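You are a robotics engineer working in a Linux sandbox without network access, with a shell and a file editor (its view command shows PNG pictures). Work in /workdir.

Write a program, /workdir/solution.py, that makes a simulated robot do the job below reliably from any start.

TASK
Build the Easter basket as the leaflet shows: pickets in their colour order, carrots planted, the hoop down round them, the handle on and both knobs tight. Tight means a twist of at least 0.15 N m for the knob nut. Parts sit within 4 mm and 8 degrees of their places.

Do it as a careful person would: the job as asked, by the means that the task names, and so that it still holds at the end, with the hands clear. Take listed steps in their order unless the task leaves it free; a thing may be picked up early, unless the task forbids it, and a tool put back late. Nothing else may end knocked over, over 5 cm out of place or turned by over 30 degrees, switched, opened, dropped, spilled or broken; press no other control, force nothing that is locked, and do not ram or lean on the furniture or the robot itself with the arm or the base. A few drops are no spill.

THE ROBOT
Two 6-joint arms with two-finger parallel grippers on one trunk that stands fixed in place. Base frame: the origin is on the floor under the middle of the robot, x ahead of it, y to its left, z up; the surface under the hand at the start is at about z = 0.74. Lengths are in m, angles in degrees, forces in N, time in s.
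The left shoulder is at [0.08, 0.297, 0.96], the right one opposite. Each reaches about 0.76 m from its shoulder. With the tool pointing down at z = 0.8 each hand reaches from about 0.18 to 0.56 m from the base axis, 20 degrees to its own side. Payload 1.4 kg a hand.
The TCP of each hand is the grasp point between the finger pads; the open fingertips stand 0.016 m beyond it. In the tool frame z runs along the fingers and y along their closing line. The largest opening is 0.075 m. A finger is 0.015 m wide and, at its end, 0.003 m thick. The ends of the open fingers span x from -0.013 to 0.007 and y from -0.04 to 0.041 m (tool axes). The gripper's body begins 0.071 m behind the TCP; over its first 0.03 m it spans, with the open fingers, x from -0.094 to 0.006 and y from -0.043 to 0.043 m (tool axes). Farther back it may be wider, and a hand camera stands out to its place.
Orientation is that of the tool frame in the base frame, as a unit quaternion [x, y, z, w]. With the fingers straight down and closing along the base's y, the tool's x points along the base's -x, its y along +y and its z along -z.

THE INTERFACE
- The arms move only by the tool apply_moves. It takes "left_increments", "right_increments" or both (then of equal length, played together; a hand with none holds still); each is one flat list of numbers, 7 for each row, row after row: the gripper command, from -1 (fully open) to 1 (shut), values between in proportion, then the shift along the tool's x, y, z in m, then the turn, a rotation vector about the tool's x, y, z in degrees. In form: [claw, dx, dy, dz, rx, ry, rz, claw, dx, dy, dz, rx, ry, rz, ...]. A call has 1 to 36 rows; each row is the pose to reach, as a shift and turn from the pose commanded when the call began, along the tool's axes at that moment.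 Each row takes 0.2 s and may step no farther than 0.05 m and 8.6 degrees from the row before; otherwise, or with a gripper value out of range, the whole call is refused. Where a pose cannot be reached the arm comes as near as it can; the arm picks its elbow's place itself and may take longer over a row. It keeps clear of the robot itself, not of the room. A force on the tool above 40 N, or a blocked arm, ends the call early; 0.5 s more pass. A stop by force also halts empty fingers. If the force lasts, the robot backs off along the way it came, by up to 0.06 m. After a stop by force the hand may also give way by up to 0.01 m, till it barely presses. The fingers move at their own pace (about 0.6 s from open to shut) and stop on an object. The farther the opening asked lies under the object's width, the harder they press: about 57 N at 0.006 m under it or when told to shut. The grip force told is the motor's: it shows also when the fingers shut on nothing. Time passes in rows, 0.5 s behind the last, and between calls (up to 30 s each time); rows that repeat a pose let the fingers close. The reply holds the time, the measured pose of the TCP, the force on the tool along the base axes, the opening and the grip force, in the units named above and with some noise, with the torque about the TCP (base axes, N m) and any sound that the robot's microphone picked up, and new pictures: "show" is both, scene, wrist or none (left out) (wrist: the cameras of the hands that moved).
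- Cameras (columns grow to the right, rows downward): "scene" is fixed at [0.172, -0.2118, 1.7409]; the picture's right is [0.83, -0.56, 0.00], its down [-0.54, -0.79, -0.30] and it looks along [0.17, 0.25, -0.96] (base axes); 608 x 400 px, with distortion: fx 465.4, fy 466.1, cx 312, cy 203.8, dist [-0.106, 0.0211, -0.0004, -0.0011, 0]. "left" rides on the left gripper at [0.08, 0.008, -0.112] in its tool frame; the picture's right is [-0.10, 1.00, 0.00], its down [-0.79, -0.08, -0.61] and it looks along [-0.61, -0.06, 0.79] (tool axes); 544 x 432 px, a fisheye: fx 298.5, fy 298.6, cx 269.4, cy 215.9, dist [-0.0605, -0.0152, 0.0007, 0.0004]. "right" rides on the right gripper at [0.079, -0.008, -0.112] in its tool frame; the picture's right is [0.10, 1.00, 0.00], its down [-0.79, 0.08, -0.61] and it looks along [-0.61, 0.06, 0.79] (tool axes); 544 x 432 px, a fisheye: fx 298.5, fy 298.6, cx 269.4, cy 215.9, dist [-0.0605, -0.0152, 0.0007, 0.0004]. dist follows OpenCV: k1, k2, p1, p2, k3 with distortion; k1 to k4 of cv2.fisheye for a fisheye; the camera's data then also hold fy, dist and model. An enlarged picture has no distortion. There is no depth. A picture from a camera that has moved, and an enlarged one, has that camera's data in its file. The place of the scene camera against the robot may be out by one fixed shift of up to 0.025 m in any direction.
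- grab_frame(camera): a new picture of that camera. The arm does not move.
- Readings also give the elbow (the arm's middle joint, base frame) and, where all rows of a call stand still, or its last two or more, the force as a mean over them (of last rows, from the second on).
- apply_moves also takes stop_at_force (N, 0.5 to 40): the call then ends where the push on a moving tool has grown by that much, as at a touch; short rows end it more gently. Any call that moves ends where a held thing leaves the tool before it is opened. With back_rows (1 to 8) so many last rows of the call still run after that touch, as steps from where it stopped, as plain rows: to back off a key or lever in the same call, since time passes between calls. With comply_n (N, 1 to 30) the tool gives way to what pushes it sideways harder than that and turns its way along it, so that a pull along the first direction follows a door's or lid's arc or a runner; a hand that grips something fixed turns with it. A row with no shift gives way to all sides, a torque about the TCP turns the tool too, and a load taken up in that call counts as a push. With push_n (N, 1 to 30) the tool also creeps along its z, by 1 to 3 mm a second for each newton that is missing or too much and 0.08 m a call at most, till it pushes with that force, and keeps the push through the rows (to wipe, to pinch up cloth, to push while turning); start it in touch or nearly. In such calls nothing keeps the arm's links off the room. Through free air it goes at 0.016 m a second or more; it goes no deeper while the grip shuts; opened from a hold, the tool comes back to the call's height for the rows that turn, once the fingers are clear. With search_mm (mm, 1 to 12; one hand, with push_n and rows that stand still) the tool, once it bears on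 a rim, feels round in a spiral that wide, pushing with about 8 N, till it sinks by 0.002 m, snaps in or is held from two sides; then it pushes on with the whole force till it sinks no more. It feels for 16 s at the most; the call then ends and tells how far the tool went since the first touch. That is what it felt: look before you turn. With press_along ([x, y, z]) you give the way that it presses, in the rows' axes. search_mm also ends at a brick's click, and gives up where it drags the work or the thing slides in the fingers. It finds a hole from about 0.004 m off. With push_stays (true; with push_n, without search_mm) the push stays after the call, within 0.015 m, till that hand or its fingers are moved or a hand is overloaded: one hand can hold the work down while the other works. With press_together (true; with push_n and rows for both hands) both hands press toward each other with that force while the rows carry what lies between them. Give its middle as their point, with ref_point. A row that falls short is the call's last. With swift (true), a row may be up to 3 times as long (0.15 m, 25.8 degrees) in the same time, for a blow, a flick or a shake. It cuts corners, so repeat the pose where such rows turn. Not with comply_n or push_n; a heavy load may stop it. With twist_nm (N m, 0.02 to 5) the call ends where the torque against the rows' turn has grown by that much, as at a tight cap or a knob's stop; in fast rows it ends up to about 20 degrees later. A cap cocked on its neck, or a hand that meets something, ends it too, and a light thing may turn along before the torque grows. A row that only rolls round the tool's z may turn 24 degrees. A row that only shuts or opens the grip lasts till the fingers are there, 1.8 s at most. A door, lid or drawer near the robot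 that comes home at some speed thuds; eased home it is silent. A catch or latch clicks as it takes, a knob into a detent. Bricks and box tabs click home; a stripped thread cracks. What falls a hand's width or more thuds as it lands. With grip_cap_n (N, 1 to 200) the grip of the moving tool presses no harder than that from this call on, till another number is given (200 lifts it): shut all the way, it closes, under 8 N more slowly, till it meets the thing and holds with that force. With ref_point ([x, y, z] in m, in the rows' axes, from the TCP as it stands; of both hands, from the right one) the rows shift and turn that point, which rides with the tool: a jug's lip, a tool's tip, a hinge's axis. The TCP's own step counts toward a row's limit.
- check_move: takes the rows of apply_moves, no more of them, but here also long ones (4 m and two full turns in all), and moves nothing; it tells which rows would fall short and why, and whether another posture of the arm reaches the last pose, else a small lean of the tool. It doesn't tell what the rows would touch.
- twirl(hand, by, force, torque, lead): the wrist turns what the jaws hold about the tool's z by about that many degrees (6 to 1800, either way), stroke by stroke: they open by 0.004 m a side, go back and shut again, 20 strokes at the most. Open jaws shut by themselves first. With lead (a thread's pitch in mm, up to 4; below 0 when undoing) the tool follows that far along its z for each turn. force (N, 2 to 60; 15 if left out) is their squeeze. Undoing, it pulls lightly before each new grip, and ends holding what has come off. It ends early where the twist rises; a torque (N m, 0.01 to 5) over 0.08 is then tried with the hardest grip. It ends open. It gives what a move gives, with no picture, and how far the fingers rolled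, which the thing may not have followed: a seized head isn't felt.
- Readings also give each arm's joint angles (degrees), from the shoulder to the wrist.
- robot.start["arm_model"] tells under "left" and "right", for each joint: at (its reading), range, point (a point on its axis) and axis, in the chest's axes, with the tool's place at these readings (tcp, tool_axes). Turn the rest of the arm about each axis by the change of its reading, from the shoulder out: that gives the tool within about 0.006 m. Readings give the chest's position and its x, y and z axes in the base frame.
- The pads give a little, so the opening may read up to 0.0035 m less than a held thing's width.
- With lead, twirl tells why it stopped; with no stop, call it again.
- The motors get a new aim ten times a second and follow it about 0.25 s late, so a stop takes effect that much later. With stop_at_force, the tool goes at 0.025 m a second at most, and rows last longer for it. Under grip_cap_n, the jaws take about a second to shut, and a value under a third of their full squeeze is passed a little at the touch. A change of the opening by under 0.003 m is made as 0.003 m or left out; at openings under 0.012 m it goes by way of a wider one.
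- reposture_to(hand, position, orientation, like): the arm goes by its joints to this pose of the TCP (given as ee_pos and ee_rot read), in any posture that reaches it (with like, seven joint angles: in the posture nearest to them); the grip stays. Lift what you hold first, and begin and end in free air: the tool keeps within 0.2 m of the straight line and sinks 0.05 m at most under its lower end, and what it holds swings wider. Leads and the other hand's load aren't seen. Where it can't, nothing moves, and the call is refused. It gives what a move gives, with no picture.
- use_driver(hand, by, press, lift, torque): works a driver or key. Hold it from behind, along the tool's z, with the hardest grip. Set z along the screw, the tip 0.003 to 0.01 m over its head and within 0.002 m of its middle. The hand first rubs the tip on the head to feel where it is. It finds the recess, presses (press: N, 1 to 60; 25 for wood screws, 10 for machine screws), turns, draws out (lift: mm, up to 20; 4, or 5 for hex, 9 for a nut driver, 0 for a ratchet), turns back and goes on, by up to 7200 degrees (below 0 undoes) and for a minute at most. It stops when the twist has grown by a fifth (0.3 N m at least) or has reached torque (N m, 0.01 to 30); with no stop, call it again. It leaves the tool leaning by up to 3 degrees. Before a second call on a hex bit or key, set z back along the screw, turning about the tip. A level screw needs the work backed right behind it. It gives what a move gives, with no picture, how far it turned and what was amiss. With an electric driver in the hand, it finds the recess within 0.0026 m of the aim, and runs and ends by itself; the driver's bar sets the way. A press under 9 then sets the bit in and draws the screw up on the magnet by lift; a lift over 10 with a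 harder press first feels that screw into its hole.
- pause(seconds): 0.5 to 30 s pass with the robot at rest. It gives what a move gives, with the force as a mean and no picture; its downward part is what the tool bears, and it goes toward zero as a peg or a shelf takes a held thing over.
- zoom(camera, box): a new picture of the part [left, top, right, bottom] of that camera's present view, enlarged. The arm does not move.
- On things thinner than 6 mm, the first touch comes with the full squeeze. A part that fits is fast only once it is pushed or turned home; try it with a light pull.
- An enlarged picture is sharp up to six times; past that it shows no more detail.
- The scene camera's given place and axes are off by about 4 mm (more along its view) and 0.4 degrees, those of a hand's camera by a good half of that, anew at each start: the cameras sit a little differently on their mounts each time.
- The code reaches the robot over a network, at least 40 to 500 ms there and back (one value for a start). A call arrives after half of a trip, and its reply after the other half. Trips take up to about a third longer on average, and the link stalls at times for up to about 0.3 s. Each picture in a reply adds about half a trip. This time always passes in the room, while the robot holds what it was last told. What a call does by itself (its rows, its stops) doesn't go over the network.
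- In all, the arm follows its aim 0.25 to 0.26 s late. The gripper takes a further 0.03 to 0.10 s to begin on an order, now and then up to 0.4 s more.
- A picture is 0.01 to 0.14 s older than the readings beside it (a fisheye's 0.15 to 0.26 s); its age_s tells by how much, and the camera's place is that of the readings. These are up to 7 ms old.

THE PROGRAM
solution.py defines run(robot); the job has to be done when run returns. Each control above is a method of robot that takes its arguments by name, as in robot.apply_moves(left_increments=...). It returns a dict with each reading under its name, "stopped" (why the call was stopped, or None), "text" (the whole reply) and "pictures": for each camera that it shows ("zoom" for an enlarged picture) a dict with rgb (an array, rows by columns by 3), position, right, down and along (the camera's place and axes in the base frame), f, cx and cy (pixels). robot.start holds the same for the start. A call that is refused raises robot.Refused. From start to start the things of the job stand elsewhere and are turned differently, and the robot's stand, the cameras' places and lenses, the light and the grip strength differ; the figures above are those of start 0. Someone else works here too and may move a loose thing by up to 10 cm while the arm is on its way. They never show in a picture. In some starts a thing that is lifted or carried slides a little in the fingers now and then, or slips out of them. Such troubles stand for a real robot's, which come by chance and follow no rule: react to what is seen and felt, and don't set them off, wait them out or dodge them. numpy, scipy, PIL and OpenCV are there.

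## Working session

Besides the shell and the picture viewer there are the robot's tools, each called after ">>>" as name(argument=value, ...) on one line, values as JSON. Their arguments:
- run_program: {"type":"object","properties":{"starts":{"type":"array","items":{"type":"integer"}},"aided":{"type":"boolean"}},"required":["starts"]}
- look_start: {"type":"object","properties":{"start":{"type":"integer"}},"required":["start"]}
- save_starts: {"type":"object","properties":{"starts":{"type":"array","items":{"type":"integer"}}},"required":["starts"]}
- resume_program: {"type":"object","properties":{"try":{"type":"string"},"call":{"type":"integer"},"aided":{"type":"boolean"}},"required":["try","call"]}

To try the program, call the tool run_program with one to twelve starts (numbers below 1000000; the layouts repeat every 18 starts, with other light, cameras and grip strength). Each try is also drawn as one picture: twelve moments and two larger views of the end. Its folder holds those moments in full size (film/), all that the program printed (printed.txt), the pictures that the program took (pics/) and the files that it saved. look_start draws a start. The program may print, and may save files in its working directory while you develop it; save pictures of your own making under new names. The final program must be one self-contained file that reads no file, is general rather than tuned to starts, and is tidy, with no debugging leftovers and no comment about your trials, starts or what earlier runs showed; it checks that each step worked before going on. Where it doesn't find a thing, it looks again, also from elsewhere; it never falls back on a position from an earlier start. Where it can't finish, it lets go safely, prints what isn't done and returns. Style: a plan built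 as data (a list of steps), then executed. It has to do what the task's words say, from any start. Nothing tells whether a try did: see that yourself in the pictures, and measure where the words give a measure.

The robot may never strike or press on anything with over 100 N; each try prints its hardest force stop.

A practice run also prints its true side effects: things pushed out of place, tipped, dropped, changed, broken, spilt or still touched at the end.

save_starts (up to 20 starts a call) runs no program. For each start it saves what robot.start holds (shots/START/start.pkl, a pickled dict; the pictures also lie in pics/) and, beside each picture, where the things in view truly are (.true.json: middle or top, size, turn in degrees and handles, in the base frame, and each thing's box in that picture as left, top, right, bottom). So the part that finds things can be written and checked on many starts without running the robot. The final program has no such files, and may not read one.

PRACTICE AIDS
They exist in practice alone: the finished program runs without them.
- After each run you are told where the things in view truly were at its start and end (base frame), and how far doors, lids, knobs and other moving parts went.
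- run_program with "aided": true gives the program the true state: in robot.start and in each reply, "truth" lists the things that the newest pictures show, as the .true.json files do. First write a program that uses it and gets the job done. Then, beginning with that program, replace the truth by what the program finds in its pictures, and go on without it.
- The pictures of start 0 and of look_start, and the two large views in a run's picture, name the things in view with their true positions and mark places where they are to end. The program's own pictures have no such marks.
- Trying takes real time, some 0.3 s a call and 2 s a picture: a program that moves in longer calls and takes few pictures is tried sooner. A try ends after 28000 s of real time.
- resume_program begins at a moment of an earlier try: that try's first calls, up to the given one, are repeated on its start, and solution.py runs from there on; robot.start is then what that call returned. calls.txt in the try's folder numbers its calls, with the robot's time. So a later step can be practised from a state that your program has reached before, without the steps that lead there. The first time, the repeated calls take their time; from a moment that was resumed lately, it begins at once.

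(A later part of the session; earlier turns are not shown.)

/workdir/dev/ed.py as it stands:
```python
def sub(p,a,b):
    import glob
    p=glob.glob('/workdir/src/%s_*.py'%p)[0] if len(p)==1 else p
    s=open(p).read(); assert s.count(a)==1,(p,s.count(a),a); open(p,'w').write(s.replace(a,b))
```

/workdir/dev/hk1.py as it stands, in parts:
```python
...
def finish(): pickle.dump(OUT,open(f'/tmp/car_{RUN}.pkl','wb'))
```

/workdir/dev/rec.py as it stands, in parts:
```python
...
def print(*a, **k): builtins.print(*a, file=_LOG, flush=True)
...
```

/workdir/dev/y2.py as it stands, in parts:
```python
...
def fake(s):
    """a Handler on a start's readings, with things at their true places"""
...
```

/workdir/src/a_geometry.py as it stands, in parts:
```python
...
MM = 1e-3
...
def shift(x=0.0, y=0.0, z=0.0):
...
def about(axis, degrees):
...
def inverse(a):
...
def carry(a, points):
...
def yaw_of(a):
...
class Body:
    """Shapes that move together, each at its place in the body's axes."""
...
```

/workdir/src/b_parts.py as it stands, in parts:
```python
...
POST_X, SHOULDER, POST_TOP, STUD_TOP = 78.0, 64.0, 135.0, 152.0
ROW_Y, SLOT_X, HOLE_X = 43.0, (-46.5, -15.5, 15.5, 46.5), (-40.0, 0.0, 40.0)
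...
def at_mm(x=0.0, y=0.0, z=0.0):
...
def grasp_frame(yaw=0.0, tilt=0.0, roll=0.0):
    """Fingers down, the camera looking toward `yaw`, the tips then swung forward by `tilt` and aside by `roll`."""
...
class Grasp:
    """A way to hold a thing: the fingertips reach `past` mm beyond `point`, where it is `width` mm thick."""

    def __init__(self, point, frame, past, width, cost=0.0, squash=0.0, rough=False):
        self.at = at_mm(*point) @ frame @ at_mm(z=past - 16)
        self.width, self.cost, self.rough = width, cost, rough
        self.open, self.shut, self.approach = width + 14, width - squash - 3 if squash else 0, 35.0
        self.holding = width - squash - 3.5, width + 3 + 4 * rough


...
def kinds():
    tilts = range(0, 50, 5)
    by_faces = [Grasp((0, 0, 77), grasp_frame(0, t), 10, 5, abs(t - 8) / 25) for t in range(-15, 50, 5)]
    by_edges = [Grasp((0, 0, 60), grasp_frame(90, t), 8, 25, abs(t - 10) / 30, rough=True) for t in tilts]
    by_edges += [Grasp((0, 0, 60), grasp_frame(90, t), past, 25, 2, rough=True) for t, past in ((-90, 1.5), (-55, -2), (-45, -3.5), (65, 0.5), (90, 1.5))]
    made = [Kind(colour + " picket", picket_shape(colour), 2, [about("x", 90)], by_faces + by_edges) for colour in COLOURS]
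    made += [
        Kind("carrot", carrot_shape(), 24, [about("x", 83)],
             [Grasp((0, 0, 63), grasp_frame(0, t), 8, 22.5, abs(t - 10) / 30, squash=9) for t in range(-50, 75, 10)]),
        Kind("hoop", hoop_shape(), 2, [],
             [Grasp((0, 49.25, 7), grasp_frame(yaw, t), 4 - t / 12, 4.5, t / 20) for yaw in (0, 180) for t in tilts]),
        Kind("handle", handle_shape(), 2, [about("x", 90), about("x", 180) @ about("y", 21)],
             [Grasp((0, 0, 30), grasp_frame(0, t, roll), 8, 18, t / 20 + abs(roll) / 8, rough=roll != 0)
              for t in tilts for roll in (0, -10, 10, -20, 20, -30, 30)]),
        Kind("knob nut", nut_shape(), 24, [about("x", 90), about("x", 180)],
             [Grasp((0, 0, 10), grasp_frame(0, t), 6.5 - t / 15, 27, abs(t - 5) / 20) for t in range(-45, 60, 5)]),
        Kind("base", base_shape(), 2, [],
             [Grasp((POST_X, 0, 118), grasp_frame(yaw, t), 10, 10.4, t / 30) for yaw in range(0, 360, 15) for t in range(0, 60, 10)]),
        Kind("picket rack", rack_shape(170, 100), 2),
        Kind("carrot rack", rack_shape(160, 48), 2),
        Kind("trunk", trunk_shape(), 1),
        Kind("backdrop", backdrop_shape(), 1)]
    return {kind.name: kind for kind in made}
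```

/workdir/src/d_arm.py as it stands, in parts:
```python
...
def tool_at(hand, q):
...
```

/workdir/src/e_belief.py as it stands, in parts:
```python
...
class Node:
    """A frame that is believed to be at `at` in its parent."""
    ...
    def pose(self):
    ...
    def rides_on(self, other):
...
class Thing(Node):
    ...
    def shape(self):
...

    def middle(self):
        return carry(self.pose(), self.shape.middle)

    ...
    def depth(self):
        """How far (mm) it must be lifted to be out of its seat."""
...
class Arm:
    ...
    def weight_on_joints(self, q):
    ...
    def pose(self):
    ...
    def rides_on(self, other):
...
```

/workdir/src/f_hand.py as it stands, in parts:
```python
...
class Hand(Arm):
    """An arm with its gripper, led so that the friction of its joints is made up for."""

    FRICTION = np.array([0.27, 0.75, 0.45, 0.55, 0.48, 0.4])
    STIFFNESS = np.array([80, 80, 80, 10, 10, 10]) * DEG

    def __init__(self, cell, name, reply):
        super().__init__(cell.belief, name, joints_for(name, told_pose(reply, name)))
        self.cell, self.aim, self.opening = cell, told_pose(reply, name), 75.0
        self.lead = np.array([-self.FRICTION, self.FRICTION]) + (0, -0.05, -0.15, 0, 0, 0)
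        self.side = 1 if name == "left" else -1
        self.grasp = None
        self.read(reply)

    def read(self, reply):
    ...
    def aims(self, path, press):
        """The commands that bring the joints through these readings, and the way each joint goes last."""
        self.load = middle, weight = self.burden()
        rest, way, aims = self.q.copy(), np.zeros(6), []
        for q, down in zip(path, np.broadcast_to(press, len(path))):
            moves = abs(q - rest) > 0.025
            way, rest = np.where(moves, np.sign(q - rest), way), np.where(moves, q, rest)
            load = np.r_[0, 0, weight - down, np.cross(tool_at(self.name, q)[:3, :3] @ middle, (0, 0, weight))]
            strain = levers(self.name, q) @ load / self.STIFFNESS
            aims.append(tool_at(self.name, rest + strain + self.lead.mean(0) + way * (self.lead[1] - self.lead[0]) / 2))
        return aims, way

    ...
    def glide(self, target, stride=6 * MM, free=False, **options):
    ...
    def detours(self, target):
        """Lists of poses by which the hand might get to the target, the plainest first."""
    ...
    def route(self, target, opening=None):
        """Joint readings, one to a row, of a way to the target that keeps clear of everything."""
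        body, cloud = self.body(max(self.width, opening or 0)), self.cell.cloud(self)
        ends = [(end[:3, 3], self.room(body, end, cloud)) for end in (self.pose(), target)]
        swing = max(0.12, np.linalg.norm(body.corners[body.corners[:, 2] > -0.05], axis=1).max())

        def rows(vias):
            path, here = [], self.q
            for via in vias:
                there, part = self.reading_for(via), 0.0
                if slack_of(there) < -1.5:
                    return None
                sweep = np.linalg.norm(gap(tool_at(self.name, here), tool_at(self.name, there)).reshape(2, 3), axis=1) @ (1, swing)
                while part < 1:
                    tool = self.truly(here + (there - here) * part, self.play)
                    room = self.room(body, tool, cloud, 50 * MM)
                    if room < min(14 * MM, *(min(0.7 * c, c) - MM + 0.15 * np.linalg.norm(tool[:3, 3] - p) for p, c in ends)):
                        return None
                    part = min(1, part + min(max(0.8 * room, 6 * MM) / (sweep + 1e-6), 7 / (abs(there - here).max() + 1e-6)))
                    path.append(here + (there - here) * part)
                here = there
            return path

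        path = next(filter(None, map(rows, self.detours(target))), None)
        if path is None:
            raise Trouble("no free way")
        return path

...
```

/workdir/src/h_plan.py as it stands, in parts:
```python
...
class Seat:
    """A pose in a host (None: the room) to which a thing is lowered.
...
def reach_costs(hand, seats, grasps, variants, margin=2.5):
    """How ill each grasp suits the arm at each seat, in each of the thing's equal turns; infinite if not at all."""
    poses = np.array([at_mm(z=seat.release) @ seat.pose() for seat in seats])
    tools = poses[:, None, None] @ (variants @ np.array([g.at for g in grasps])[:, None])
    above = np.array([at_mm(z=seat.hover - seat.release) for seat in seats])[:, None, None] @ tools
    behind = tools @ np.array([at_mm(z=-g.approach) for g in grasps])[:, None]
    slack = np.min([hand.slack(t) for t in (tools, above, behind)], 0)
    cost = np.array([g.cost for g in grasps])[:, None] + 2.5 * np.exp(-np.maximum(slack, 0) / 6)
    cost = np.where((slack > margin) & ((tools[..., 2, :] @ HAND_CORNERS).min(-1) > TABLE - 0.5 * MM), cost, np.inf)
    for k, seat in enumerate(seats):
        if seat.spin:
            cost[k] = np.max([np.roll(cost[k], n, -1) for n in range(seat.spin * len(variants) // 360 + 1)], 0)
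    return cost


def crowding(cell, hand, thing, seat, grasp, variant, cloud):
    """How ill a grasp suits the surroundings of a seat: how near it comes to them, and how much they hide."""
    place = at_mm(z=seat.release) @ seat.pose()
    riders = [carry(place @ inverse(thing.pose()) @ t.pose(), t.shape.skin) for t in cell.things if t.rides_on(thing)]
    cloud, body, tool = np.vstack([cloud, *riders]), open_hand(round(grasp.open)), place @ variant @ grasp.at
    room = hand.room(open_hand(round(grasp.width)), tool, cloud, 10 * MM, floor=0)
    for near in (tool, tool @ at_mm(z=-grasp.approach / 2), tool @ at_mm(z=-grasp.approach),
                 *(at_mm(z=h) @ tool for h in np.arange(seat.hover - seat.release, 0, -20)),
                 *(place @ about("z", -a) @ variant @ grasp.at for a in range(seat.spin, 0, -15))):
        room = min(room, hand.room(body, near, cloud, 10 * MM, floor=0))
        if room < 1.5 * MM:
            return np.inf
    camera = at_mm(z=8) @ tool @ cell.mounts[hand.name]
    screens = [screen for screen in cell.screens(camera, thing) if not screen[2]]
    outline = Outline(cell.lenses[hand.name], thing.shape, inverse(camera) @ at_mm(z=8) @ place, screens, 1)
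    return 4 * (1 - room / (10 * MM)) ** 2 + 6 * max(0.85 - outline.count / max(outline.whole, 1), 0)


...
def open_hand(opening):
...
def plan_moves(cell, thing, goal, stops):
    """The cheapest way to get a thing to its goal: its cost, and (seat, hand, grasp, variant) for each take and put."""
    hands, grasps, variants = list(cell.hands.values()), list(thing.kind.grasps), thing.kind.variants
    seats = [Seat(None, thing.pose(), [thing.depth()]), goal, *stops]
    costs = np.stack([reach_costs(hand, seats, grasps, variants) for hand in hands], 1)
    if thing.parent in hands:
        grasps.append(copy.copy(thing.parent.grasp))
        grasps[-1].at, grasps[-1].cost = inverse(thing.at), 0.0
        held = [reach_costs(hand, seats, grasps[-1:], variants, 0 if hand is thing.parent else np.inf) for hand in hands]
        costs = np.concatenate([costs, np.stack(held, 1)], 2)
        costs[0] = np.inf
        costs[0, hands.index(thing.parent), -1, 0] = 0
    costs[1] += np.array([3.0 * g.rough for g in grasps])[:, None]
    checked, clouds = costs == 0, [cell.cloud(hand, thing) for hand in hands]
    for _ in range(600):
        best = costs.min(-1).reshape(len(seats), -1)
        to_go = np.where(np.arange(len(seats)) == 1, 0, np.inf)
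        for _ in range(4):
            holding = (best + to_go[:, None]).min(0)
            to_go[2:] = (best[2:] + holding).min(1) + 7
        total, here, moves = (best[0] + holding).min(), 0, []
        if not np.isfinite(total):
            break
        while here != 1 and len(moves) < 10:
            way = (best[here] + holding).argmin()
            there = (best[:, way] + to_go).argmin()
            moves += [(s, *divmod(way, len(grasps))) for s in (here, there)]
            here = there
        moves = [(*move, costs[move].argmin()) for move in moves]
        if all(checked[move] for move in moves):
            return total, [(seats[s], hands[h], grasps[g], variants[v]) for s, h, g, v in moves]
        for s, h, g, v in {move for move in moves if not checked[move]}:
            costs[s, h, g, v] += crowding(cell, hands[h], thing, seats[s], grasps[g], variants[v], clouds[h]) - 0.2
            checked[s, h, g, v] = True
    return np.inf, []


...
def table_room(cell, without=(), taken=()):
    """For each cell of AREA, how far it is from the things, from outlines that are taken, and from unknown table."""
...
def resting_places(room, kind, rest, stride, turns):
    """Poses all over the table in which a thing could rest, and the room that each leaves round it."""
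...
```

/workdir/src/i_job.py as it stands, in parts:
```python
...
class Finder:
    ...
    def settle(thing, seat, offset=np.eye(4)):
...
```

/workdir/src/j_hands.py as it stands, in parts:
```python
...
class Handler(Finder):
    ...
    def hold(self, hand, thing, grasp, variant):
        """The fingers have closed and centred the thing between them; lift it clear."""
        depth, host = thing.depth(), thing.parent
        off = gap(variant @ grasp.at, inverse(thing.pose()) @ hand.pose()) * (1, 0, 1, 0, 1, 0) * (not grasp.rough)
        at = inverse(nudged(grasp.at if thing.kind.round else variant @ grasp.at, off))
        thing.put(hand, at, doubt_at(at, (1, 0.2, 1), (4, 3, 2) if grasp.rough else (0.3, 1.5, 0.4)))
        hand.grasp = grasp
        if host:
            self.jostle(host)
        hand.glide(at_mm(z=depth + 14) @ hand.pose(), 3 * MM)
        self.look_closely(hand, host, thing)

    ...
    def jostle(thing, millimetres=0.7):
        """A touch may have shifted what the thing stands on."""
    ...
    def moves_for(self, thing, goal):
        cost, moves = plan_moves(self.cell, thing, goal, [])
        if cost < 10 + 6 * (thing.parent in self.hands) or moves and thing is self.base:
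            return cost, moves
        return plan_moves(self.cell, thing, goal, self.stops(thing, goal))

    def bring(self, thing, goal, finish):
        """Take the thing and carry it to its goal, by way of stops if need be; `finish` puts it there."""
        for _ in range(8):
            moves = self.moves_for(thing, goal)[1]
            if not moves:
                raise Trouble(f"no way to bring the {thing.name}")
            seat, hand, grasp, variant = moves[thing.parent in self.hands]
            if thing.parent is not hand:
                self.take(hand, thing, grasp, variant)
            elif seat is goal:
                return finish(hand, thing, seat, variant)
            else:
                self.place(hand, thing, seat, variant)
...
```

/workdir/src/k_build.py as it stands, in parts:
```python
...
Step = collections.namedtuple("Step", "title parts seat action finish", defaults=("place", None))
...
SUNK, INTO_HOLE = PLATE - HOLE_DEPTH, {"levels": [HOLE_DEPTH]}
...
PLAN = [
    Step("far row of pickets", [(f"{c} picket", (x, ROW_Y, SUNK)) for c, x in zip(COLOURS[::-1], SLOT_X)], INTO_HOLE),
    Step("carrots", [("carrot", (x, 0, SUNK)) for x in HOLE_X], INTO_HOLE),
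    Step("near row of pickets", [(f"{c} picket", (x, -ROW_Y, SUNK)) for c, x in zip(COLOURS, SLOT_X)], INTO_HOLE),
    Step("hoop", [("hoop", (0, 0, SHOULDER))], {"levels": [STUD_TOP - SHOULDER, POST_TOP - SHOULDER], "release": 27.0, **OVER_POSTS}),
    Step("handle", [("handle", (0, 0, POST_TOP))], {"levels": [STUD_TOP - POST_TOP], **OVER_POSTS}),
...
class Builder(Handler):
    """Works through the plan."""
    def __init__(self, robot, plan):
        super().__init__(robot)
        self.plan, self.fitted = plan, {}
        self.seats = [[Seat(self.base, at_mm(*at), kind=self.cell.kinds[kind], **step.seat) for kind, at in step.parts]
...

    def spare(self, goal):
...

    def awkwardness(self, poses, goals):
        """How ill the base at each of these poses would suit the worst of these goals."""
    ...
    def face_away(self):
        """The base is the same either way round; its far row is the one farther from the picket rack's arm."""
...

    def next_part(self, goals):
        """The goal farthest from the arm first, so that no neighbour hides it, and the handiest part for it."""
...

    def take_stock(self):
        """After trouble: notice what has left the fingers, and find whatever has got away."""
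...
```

```bash
cd /workdir && mkdir -p bak/ctx8a && cp src/*.py bak/ctx8a/ && cat dev/dv.py && python3 - <<'EOF'
import sys; sys.path.insert(0,'dev')
from ed import sub
# friction that grows with the shoulder's load
sub('f', '''    FRICTION = np.array([0.27, 0.75, 0.45, 0.55, 0.48, 0.4])
''', '''    FRICTION = np.array([0.25, 0.33, 0.48, 0.55, 0.49, 0.39])
    FRICTION_PER_LOAD = np.array([0, 0.06, 0, 0, 0, 0])
''')
sub('f', '''            aims.append(tool_at(self.name, rest + strain + self.lead.mean(0) + way * (self.lead[1] - self.lead[0]) / 2))
''', '''            friction = (self.lead[1] - self.lead[0]) / 2 + self.FRICTION_PER_LOAD * abs(self.weight_on_joints(q))
            aims.append(tool_at(self.name, rest + strain + self.lead.mean(0) + way * friction))
''')
# routes: fall back on narrower margins
sub('f', "def rows(vias):", "def rows(widening, vias):")
sub('f', "min(0.7 * c, c) - MM + 0.15 * np.linalg.norm", "min(0.7 * c, c) - MM + widening * np.linalg.norm")
sub('f', '''        path = next(filter(None, map(rows, self.detours(target))), None)
''', '''        ways = (rows(widening, vias) for widening in (0.15, 0.07, 0.02) for vias in self.detours(target))
        path = next(filter(None, ways), None)
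''')
sub('h', "+ 2.5 * np.exp(-np.maximum(slack, 0) / 6)", "+ (2.5, 6) @ np.exp(-np.maximum(slack, 0)[..., None, :] / ((6,), (2.5,)))")
sub('h', '''def crowding(cell, hand, thing, seat, grasp, variant, cloud):
    """How ill a grasp suits the surroundings of a seat: how near it comes to them, and how much they hide."""
    place = at_mm(z=seat.release) @ seat.pose()
    riders = [carry(place @ inverse(thing.pose()) @ t.pose(), t.shape.skin) for t in cell.things if t.rides_on(thing)]
    cloud, body, tool = np.vstack([cloud, *riders]), open_hand(round(grasp.open)), place @ variant @ grasp.at
    room = hand.room(open_hand(round(grasp.width)), tool, cloud, 10 * MM, floor=0)
    for near in (tool, tool @ at_mm(z=-grasp.approach / 2), tool @ at_mm(z=-grasp.approach),
                 *(at_mm(z=h) @ tool for h in np.arange(seat.hover - seat.release, 0, -20)),
                 *(place @ about("z", -a) @ variant @ grasp.at for a in range(seat.spin, 0, -15))):
        room = min(room, hand.room(body, near, cloud, 10 * MM, floor=0))
        if room < 1.5 * MM:
            return np.inf
    camera = at_mm(z=8) @ tool @ cell.mounts[hand.name]
''', '''def narrowness(room_of, cloud, place, seat, grasp, variant):
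    """How ill the nearness of the cloud suits a hand that comes to a thing at a place, turns it there and goes."""
    tool = place @ variant @ grasp.at
    room = room_of(open_hand(round(grasp.width)), tool, cloud, 10 * MM, floor=-1)
    for near in (tool, tool @ at_mm(z=-grasp.approach / 2), tool @ at_mm(z=-grasp.approach),
                 *(at_mm(z=h) @ tool for h in np.arange(seat.hover - seat.release, 0, -20)),
                 *(place @ about("z", -a) @ variant @ grasp.at for a in range(seat.spin, 0, -15))):
        room = min(room, room_of(open_hand(round(grasp.open)), near, cloud, 10 * MM, floor=-1))
        if room < 1.5 * MM:
            return np.inf
    return 5 * (1 - room / (10 * MM)) ** 2


def crowding(cell, hand, thing, seat, grasp, variant, cloud):
    """How ill a grasp suits the surroundings of a seat: how near it comes to them, and how much they hide."""
    place = at_mm(z=seat.release) @ seat.pose()
    riders = [carry(place @ inverse(thing.pose()) @ t.pose(), t.shape.skin) for t in cell.things if t.rides_on(thing)]
    cost = narrowness(hand.room, np.vstack([cloud, *riders]), place, seat, grasp, variant)
    if cost == np.inf:
        return cost
    camera = at_mm(z=8) @ place @ variant @ grasp.at @ cell.mounts[hand.name]
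''')
sub('h', "    return 4 * (1 - room / (10 * MM)) ** 2 + 6 * max(", "    return cost + 6 * max(")
EOF
cat > dev/q4.py <<'EOF'
from dv import *
exec(open('dev/y2.py').read()); JOB=lambda r:Builder(r,PLAN)
f=fake(0)
for k,i in ((0,0),(0,1),(1,0),(1,1),(2,0),(2,1),(3,0),(4,0),(5,0)):
    g=f.seats[k][i]; t=time.time()
    cloud=np.vstack([f.base.shape.skin]+[carry(o.at,o.kind.shape.skin) for o in sum(f.seats[:k+1],[]) if o is not g])
    G=[x for x in g.kind.grasps if x.cost<1.3 and not x.rough]
    T=np.array([[narrowness(Body.clearance,cloud,at_mm(z=g.release)@g.at,g,x,v) for v in g.kind.variants] for x in G])
    print(PLAN[k].title,g.at[:2,3]/MM,'%.1fs'%(time.time()-t))
    rows=[''.join('#' if c>9 else str(int(round(c))) for c in r) for r in (T.T if T.shape[1]==2 else T)]
    print('\n'.join(rows) if k<5 else '\n'.join(rows[::2]))
EOF
PYTHONPATH=dev python3 dev/q4.py
```

```text
import glob,pickle,json,sys,time
for f in sorted(glob.glob('/workdir/src/[a-y]_*.py')): exec(compile(open(f).read(),f,'exec'),globals())
from PIL import Image
sys.path.insert(0,"/workdir"); from sheet import sheet
np.set_printoptions(precision=4,suppress=True,linewidth=170)
def xload(run): return [l for l in pickle.load(open(run+'/log.pkl','rb')) if l[0]=='pic']
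def rd(r,h): return pose(Rotation.from_quat(r[h+'_ee_rot']).as_matrix(),r[h+'_ee_pos'])
def cam_spread(place,dp,da):
    """covariance of object nudges from a camera error dp (m), da (deg) about a point 0.13 ahead"""
    J=np.array([gap(place,shift(0,0,.13)@nudged(np.eye(4),e*1e-5)@shift(0,0,-.13)@place)/1e-5 for e in np.eye(6)]).T
    return J@np.diag([dp]*3+[da*DEG]*3)**2@J.T
def draw(view,items,k=2,gain=1.25):
    im=cv2.resize(np.clip(view.rgb*gain,0,255).astype(np.uint8),None,fx=k,fy=k,interpolation=cv2.INTER_CUBIC)
    for sh,place,oth,col in items:
        o=Outline(view,sh,place,oth,5000)
        for p in o.pixel: cv2.circle(im,tuple((((p+.5)*k-.5)*16).round().astype(int).tolist()),10,col,-1,cv2.LINE_AA,4)
    return im
def recs(run):
    out=[];f=open(f'/workdir/runs/{run}/rec.pkl','rb')
    while True:
        try: out.append(pickle.load(f))
        except EOFError: return out
def jac(h,q):
    L=links(h,q);ax=[2,1,1,1,0,2];p=L[-1][:3,3]
    return np.array([np.r_[np.cross(L[j][:3,ax[j]],p-L[j][:3,3]),L[j][:3,ax[j]]] for j in range(6)]).T
def history(run,h):
    R=recs(run);aim=told_pose(R[0][2],h);out=[]
    for n,(m,kw,r) in enumerate(R):
        path=[]
        if m=='apply_moves' and h+'_increments' in kw:
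            rows=np.array(kw[h+'_increments']).reshape(-1,7)
            path=[joints_for(h,nudged(aim,np.r_[w[1:4],w[4:]*DEG])) for w in rows]
            aim=nudged(aim,np.r_[rows[-1,1:4],rows[-1,4:]*DEG])
        if h+'_ee_pos' in r and h+'_force' in r:
            q=joints_for(h,told_pose(r,h));tau=jac(h,q).T@np.r_[r[h+'_force'],r[h+'_moment']]
            out.append(dict(n=n,q=q,c=joints_for(h,aim),tau=tau,path=path,t=r['clock'],r=r,m=m,kw=kw))
    return out
import resource; resource.setrlimit(resource.RLIMIT_AS,(3<<30,3<<30))Traceback (most recent call last):
  File "/workdir/dev/q4.py", line 1, in <module>
    from dv import *
  File "/workdir/dev/dv.py", line 2, in <module>
    for f in sorted(glob.glob('/workdir/src/[a-y]_*.py')): exec(compile(open(f).read(),f,'exec'),globals())
                                                           ~~~~^^^^^^^^^^^^^^^^^^^^^^^^^^^^^^^^^^^^^^^^^^^^
  File "/workdir/src/a_geometry.py", line 7, in <module>
    import cv2
ModuleNotFoundError: No module named 'cv2'
```

```bash
cd /workdir && python3 dev/q4.py
```

```text
far row of pickets [-46.5  43. ] 0.1s
###21123###3
322221000000
far row of pickets [-15.5  43. ] 0.0s
###21100002#
###221000000
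carrots [-40.   0.] 0.2s
########################
3#######################
3#######################
2#######################
############3###########
########################
########################
carrots [0. 0.] 0.2s
########################
########################
########################
########################
1###########1###########
1###########1###########
########################
near row of pickets [-46.5 -43. ] 0.0s
###21123###3
322221000000
near row of pickets [-15.5 -43. ] 0.0s
###21100002#
###221000000
hoop [0. 0.] 0.1s
222221211121
211121222221
handle [0. 0.] 0.0s
000000
000000
knobs [-78.   0.] 0.4s
100001111111100001111111
100001111111100001111111
100001111111110011111111
000000111111110011111111
000000111111111111111111
100011111111110011111111
```

```bash
cd /workdir && cat > dev/q4.py <<'EOF'
from dv import *
exec(open('dev/y2.py').read()); JOB=lambda r:Builder(r,PLAN)
f=fake(0); C=f.seats[1]
def table(i,oth,z,past,op):
    g=C[i]
    cloud=np.vstack([f.base.shape.skin]+[carry(o.at,o.kind.shape.skin) for o in f.seats[0]+[C[j] for j in oth]])
    G=[Grasp((0,0,z),grasp_frame(0,t),past,22.5,squash=9) for t in range(-20,70,10)]
    for x in G: x.open=op; x.width=13; x.approach=max(35,30-carry(inverse(x.at),g.kind.shape.skin)[:,2].min()/MM*0+15)
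    T=np.array([[narrowness(Body.clearance,cloud,g.at,g,x,v) for v in g.kind.variants] for x in G])
    return [''.join('.' if c>9 else str(int(round(c))) for c in r) for r in T]
for z,past,op in ((63,8,36),(63,8,31),(68,6,31)):
    print(z,past,op,'  outer alone | middle between | outer beside middle | middle beside one')
    for t,*r in zip(range(-20,70,10),table(0,[],z,past,op),table(1,[0,2],z,past,op),table(0,[1],z,past,op),table(1,[0],z,past,op)): print('%3d'%t,*r)
EOF
python3 dev/q4.py
```

```text
63 8 36   outer alone | middle between | outer beside middle | middle beside one
-20 ..................30100. ........................ ........................ ...................210..
-10 2..................2100. ........................ ........................ ...................310..
  0 0234................0000 ........................ ........................ ....................20..
 10 0102.................201 ........................ ........................ ...1.................1..
 20 ............3........... 2...........2........... ............3........... 03..........2..........3
 30 ........................ 3...........3........... ........................ 3.........10031.........
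 40 ..........20.32......... ........................ ........................ ........30.....2........
 50 ........1003............ ........................ ........................ .......210..............
 60 ......30000............. ......2................. ......3................. ......2110..............
63 8 31   outer alone | middle between | outer beside middle | middle beside one
-20 ..................20000. ..................3..... ..................3..... ..................3110..
-10 2..................1000. ........................ ........................ ...................210..
  0 0132................0000 ........................ ........................ ....3...............20..
 10 0002.................200 ........................ ........................ ...1.................1..
 20 ............3........... 2...........2........... ............3........... 03..........2..........3
 30 ........................ 3...........3........... ........................ 3.........10021.........
 40 ..........20.32......... ......4...........4..... ........................ ......4320.....2.34.....
 50 ........1003............ ......2................. ........................ ......2100..............
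 60 ......30000............. ......1................. ......3................. ......1000..............
68 6 31   outer alone | middle between | outer beside middle | middle beside one
-20 ..................20000. ..................3..... ..................3..... ..................3110..
-10 2..................1000. ........................ ........................ ...................210..
  0 00013...............0000 ........................ ........................ ...123.............320..
 10 0002.................200 3...........3........... 3....................... 1..1........3........1..
 20 ............2........... 01.........101.........1 ............2........... 002........101........20
 30 ........................ 2.....3.....2.....3..... ........................ 2.....3342000102433.....
 40 .........300.103........ ......2...........2..... ........................ ......2110..3..0212.....
 50 .......30001..2......... ......1...........3..... ........................ ......1100.....3..3.....
 60 ......20000............. .....303................ ......23................ .....30000..............
```

```bash
cd /workdir && grep -n "\.width\b" src/*.py | grep -i "grasp\|g\.width" | cut -c1-150; python3 - <<'EOF'
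import sys; sys.path.insert(0,'dev')
from ed import sub
sub('b', '''    def __init__(self, point, frame, past, width, cost=0.0, squash=0.0, rough=False):
        self.at = at_mm(*point) @ frame @ at_mm(z=past - 16)
        self.width, self.cost, self.rough = width, cost, rough
        self.open, self.shut, self.approach = width + 14, width - squash - 3 if squash else 0, 35.0
        self.holding = width - squash - 3.5, width + 3 + 4 * rough
''', '''    def __init__(self, point, frame, past, width, cost=0.0, squash=0.0, spare=14.0, rough=False):
        self.at = at_mm(*point) @ frame @ at_mm(z=past - 16)
        self.width, self.cost, self.rough = width - squash, cost, rough
        self.open, self.shut, self.approach = width + spare, self.width - 3 if squash else 0, 35.0
        self.holding = self.width - 3.5, width + 3 + 4 * rough
''')
sub('b', "[Grasp((0, 0, 63), grasp_frame(0, t), 8, 22.5, abs(t - 10) / 30, squash=9) for t in range(-50, 75, 10)]",
 "[Grasp((0, 0, 68), grasp_frame(0, t), 6, 22.5, abs(t - 10) / 40, squash=9, spare=9.5) for t in range(-50, 75, 10)]")
sub('b', '''[Grasp((POST_X, 0, 118), grasp_frame(yaw, t), 10, 10.4, t / 30) for yaw in range(0, 360, 15) for t in range(0, 60, 10)]),''',
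'''[Grasp((x, 0, 118), grasp_frame(yaw, t), 10, 10.4, t / 30)
              for x in (-POST_X, POST_X) for yaw in range(0, 360, 15) for t in range(0, 60, 10)]),''')
sub('h', '''    hands, grasps, variants = list(cell.hands.values()), list(thing.kind.grasps), thing.kind.variants
    seats = [Seat(None, thing.pose(), [thing.depth()]), goal, *stops]
''', '''    hands, grasps = list(cell.hands.values()), list(thing.kind.grasps)
    variants = thing.kind.variants[:1 if any(t.rides_on(thing) for t in cell.things) else None]
    seats = [Seat(None, thing.pose(), [thing.depth()]), goal, *stops]
''')
sub('h', '''        costs[0, hands.index(thing.parent), -1, 0] = 0
    costs[1] += np.array([3.0 * g.rough for g in grasps])[:, None]
    checked, clouds = costs == 0, [cell.cloud(hand, thing) for hand in hands]
    for _ in range(600):
        best = costs.min(-1).reshape(len(seats), -1)
''', '''        costs[0, hands.index(thing.parent), -1, 0] = 0
        costs[1, :, -1] += 5 * thing.parent.failures
    costs[1] += np.array([3.0 * g.rough for g in grasps])[:, None]
    costs[2:] += np.array([2.0 * bool(seat.kind) for seat in stops]).reshape(-1, 1, 1, 1)
    checked, clouds = costs == 0, [cell.cloud(hand, thing) for hand in hands]
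    for distrust in np.linspace(0.2, 20, 2500):
        hoped = costs + distrust * ~checked
        best = hoped.min(-1).reshape(len(seats), -1)
''')
sub('h', "moves = [(*move, costs[move].argmin()) for move in moves]", "moves = [(*move, hoped[move].argmin()) for move in moves]")
sub('h', "variants[v], clouds[h]) - 0.2", "variants[v], clouds[h])")
sub('f', "        self.grasp = None\n", "        self.grasp, self.failures = None, 0\n")
sub('j', '''        hand.grasp = grasp
        if host:
            self.jostle(host)
        hand.glide(at_mm(z=depth + 14) @ hand.pose(), 3 * MM)
''', '''        hand.grasp, hand.failures = grasp, 0
        if host:
            self.jostle(host)
        clear, extra = at_mm(z=depth + 14) @ hand.pose(), 0.0
        for _ in range(3):
            hand.glide(shift(z=extra) @ clear, 3 * MM)
            missing = clear[2, 3] - hand.pose()[2, 3]
            if missing < 7 * MM:
                break
            extra += missing
''')
sub('j', '''        if cost < 10 + 6 * (thing.parent in self.hands) or moves and thing is self.base:''',
 '''        if cost < 12 + 2 * (thing.parent in self.hands) or moves and thing is self.base:''')
sub('j', '''                return finish(hand, thing, seat, variant)
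''', '''                hand.failures += 1
                return finish(hand, thing, seat, variant)
''')
sub('k', '''    Step("carrots", [("carrot", (x, 0, SUNK)) for x in HOLE_X], INTO_HOLE),
''', '''    Step("outer carrots", [("carrot", (x, 0, SUNK)) for x in HOLE_X[::2]], INTO_HOLE),
    Step("middle carrot", [("carrot", (HOLE_X[1], 0, SUNK))], INTO_HOLE),
''')
s=open('src/k_build.py').read()
a=s.index('    def awkwardness'); b=s.index('    def take_stock')
s=s[:a]+'''    def handicaps(self, goal):
        """The better grasps for a goal, and how narrow each is there once the rest of that step is done."""
        if goal not in self.tables:
            k = next(k for k, goals in enumerate(self.seats) if goal in goals)
            others = [carry(other.at, other.kind.shape.skin) for other in sum(self.seats[:k + 1], []) if other is not goal]
            cloud, place = np.vstack([self.base.shape.skin, *others]), at_mm(z=goal.release) @ goal.at
            grasps = [g for g in goal.kind.grasps if g.cost < 1.6 and not g.rough]
            table = np.array([[narrowness(Body.clearance, cloud, place, goal, g, v) for v in goal.kind.variants] for g in grasps])
            self.tables[goal] = grasps, table if goal.kind.round else np.minimum(table, 3)
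        return self.tables[goal]

    def awkwardness(self, poses, goals):
        """How ill the base at each of these poses would suit the worst of these goals."""
        worst = np.zeros(len(poses))
        for goal in goals:
            if goal not in self.fitted:
                (grasps, table), variants = self.handicaps(goal), goal.kind.variants
                now = [Seat(None, t.pose()) for t in self.spare(goal)]
                then = [Seat(None, at @ goal.at, goal.levels, goal.release, spin=2 * goal.spin) for at in poses]
                costs = []
                for hand in self.hands:
                    taking = reach_costs(hand, now, grasps, variants).min((0, 2))
                    taking = np.minimum(taking, 5 if self.spare(goal)[0] in self.loose else 9) - [g.cost for g in grasps]
                    costs.append((taking + (reach_costs(hand, then, grasps, variants) + table).min(2)).min(1))
                worst = np.maximum(worst, np.min(costs, 0))
        return worst

    def station(self, needed, later):
        """A better place for the base, if the arms would ill reach the needed goals where it stands."""
        now = self.awkwardness([self.base.pose()], needed)[0]
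        if now < 2.2:
            return None
        poses, room = resting_places(table_room(self.cell, [self.base]), self.base.kind, np.eye(4), 3, range(0, 360, 15))
        poses, room = poses[room > 8 * MM], room[room > 8 * MM]
        cost = self.awkwardness(poses, needed)
        poses, room, cost = (a[cost < min(now - 0.8, 9)] for a in (poses, room, cost))
        if len(poses):
            cost += 4 * np.exp(-room / (12 * MM)) + sum(0.7 * np.minimum(self.awkwardness(poses, goals), 5) for goals in later)
        options = [(extra + plan_moves(self.cell, self.base, Seat(None, at), [])[0] / 2, k, at)
                   for k, (extra, at) in enumerate(sorted(zip(cost, poses), key=lambda pair: pair[0])[:25])]
        return Seat(None, min(options)[2]) if options and np.isfinite(min(options)[0]) else None

    def face_best_way(self):
        """The bare base is the same either way round: take the far row to be the one that suits the arms better."""
        both = [self.base.pose(), self.base.pose() @ about("z", 180)]
        if sum(np.minimum(self.awkwardness(both, goals), 9) for goals in self.seats).argmin():
            self.base.turn_round()

'''+s[s.index('    def next_part'):]
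s=s.replace('self.plan, self.fitted = plan, {}','self.plan, self.fitted, self.tables = plan, {}, {}')
open('src/k_build.py','w').write(s)
sub('e', '''    def middle(self):
''', '''    def turn_round(self):
        """Swap the names of its two equal ends."""
        twin = Node(self.belief, self.at, np.zeros((6, 6)))

    def middle(self):
''')
EOF
```

```text
src/f_hand.py:41:        return grasp.holding[0] < self.width < grasp.holding[1] and self.squeeze > 4
src/h_plan.py:70:    room = room_of(open_hand(round(grasp.width)), tool, cloud, 10 * MM, floor=-1)
```

```bash
cd /workdir && python3 - <<'EOF'
import sys; sys.path.insert(0,'dev')
from ed import sub
sub('e', '''        twin = Node(self.belief, self.at, np.zeros((6, 6)))
''', '''        signs = np.array([-1, -1, 1, -1, -1, 1])
        self.belief.cover[self.block] *= signs[:, None]
        self.belief.cover[:, self.block] *= signs
        self.at = self.at @ about("z", 180)
''')
sub('k', '''            grasps = [g for g in goal.kind.grasps if g.cost < 1.6 and not g.rough]
            table = np.array([[narrowness(Body.clearance, cloud, place, goal, g, v) for v in goal.kind.variants] for g in grasps])
            self.tables[goal] = grasps, table if goal.kind.round else np.minimum(table, 3)
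''', '''            grasps = [g for g in goal.kind.grasps if g.cost < 1.6 and not g.rough][::2 if goal.spin else 1]
            variants = goal.kind.variants[::3 if goal.spin else 1]
            table = np.array([[narrowness(Body.clearance, cloud, place, goal, g, v) for v in variants] for g in grasps])
            table = table if goal.kind.round else np.minimum(table, 2)
            usable = np.isfinite(table).any(0)
            self.tables[goal] = grasps, variants[usable], table[:, usable]
''')
sub('k', "(grasps, table), variants = self.handicaps(goal), goal.kind.variants", "grasps, variants, table = self.handicaps(goal)")
sub('k', "taking = reach_costs(hand, now, grasps, variants)", "taking = reach_costs(hand, now, grasps, goal.kind.variants)")
sub('k', '''            if not self.fitted:
                self.face_away()
''', '''            if not any(thing.rides_on(self.base) for thing in self.cell.things):
                self.face_best_way()
''')
EOF
cat > dev/t6.py <<'EOF'
from dv import *
exec(open('dev/y2.py').read()); JOB=lambda r:Builder(r,PLAN)
for s in map(int,sys.argv[1:]):
    f=fake(s); t=time.time(); out=[]
    for k,(step,goals) in enumerate(zip(PLAN,f.seats)):
        upto=len(PLAN) if step.title=='handle' else k+1
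        st=f.station(sum(f.seats[k:upto],[]),f.seats[upto:])
        if st:
            c,m=f.moves_for(f.base,st); out.append('[B %s%.1f %.2f %.2f %.0f]'%(m[0][1].name[0],c,*st.at[:2,3],yaw_of(st.at))); f.base.at=st.at@m[1][3]@inverse(m[0][3])
        if k==0: f.face_best_way(); out.append('(%.2f %.2f %.0f)'%(*f.base.at[:2,3],yaw_of(f.base.at)))
        while todo:=[g for g in goals if g not in f.fitted]:
            g,th=f.next_part(todo); c,m=f.moves_for(th,g)
            out.append(''.join(x[1].name[0].upper() if x[2].rough else x[1].name[0] for x in m[::2])+'%.0f'%c); f.settle(th,g); f.fitted[g]=th
        out.append('|')
    print(s,' '.join(out),'%.0fs'%(time.time()-t),flush=True)
EOF
(timeout 560 python3 dev/t6.py 0 1 2 3 4 5 6 7 8 > /tmp/a.txt 2>&1 &) ; timeout 560 python3 dev/t6.py 9 10 11 12 13 14 15 16 17; sleep 5; cat /tmp/a.txt
```

```text
9 (0.55 0.00 -16) Ll24 l5 l2 Ll14 | r3 r3 | r3 | Ll16 l4 l3 Ll13 | [B l2.3 0.48 -0.09 -105] r3 | [B r1.4 0.50 -0.18 -60] r3 | r3 r2 | 41s
10 (0.55 0.05 -57) Ll20 l5 l2 Ll15 | l2 r3 | l3 | Ll12 l4 l2 Ll10 | [B l1.4 0.49 -0.00 -105] r4 | [B r1.3 0.50 -0.17 -90] r4 | r1 r4 | 28s
11 [B l1.4 0.40 0.02 -120] (0.40 0.02 -120) l1 l2 l1 l2 | l2 l2 | r4 | [B r0.4 0.41 0.01 -135] L5 l1 l1 l6 | r3 | [B r0.5 0.43 -0.17 -90] r0 | r0 r4 | 21s
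12 [B r1.0 0.40 -0.11 90] (0.40 -0.11 -90) l3 r4 l2 l5 | r2 r2 | l4 | l2 l1 l2 l5 | r2 | r0 | r0 l7 | 27s
13 (0.51 0.09 90) l1 l1 l1 l1 | l4 l2 | l7 | [B l1.1 0.47 0.15 90] l1 l1 l1 l1 | l2 | [B l1.0 0.34 -0.03 -60] R18 | r0 l0 | 24s
14 (0.45 -0.03 -63) l3 l2 l1 l1 | r2 l2 | r4 | l2 l2 l1 l1 | r2 | [B r1.1 0.40 -0.21 -105] r0 | r0 rr12 | 22s
15 (0.45 -0.05 151) l3 l2 l1 l1 | r2 l2 | l6 | l2 l3 l1 l1 | r2 | [B r1.1 0.37 -0.17 -120] r1 | r0 r1 | 14s
16 [B l2.3 0.41 -0.20 75] (0.41 -0.20 -105) Lr16 Lr18 Lr17 Lr18 | r2 r3 | r3 | l6 l3 l4 Ll14 | r2 | r3 | r1 r6 | 27s
17 [B l1.0 0.43 0.03 45] (0.43 0.03 45) l2 l1 l1 l2 | l2 l2 | l6 | L9 l2 l2 Ll10 | [B l2.3 0.43 -0.02 180] r2 | [B l1.3 0.42 -0.03 105] r1 | r1 l5 | 21s
0 [B l1.9 0.44 -0.00 -75] (0.44 -0.00 -75) l2 l2 l1 l1 | r2 l2 | r4 | l1 l1 l1 l1 | r2 | l3 | r2 l7 | 22s
1 [B r1.1 0.40 -0.03 -75] (0.40 -0.03 -75) l2 l2 l1 l1 | r2 l2 | l5 | l1 l1 l1 l1 | r2 | [B r1.0 0.40 -0.23 -105] r0 | r0 r1 | 28s
2 (0.41 -0.08 -80) l2 l5 l2 l3 | r3 r5 | r4 | [B r0.5 0.37 -0.14 -150] l2 l2 l1 l3 | r2 | R17 | r1 r3 | 29s
3 (0.43 -0.06 -88) l3 r4 l2 l4 | r2 r2 | r4 | l1 l1 l1 l1 | r2 | [B r1.0 0.38 -0.12 -105] L11 | r0 r3 | 18s
4 [B l1.5 0.50 0.10 90] (0.50 0.10 -90) L9 l3 l2 l7 | l2 l2 | l4 | L8 l1 l1 Ll9 | [B l1.4 0.50 0.04 -90] r5 | [B l1.7 0.43 -0.12 -75] r6 | r1 r5 | 22s
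5 (0.41 0.04 169) l1 l1 l1 l1 | r3 l2 | l5 | l1 l1 l1 l1 | r2 | [B l0.6 0.38 0.02 90] R8 | r0 l0 | 15s
6 [B r2.5 0.49 -0.02 -15] (0.49 -0.02 165) l6 l2 l2 l3 | l3 r2 | l4 | l11 l3 l1 Ll9 | r3 | [B r1.0 0.42 -0.24 75] r1 | r0 r6 | 28s
7 (0.48 0.04 156) l2 l1 l1 l1 | l3 l2 | l6 | l2 l2 l1 l1 | [B l1.4 0.41 0.02 -105] r3 | [B r0.8 0.43 -0.09 -60] r1 | r1 r4 | 20s
8 (0.49 0.01 -103) lr17 lr17 lr18 Lr18 | l2 r3 | r3 | [B r1.4 0.48 0.02 -120] l2 l1 l1 l5 | [B r1.1 0.46 -0.02 -90] r3 | [B r0.8 0.44 -0.20 -90] r0 | r1 r1 | 17s
```

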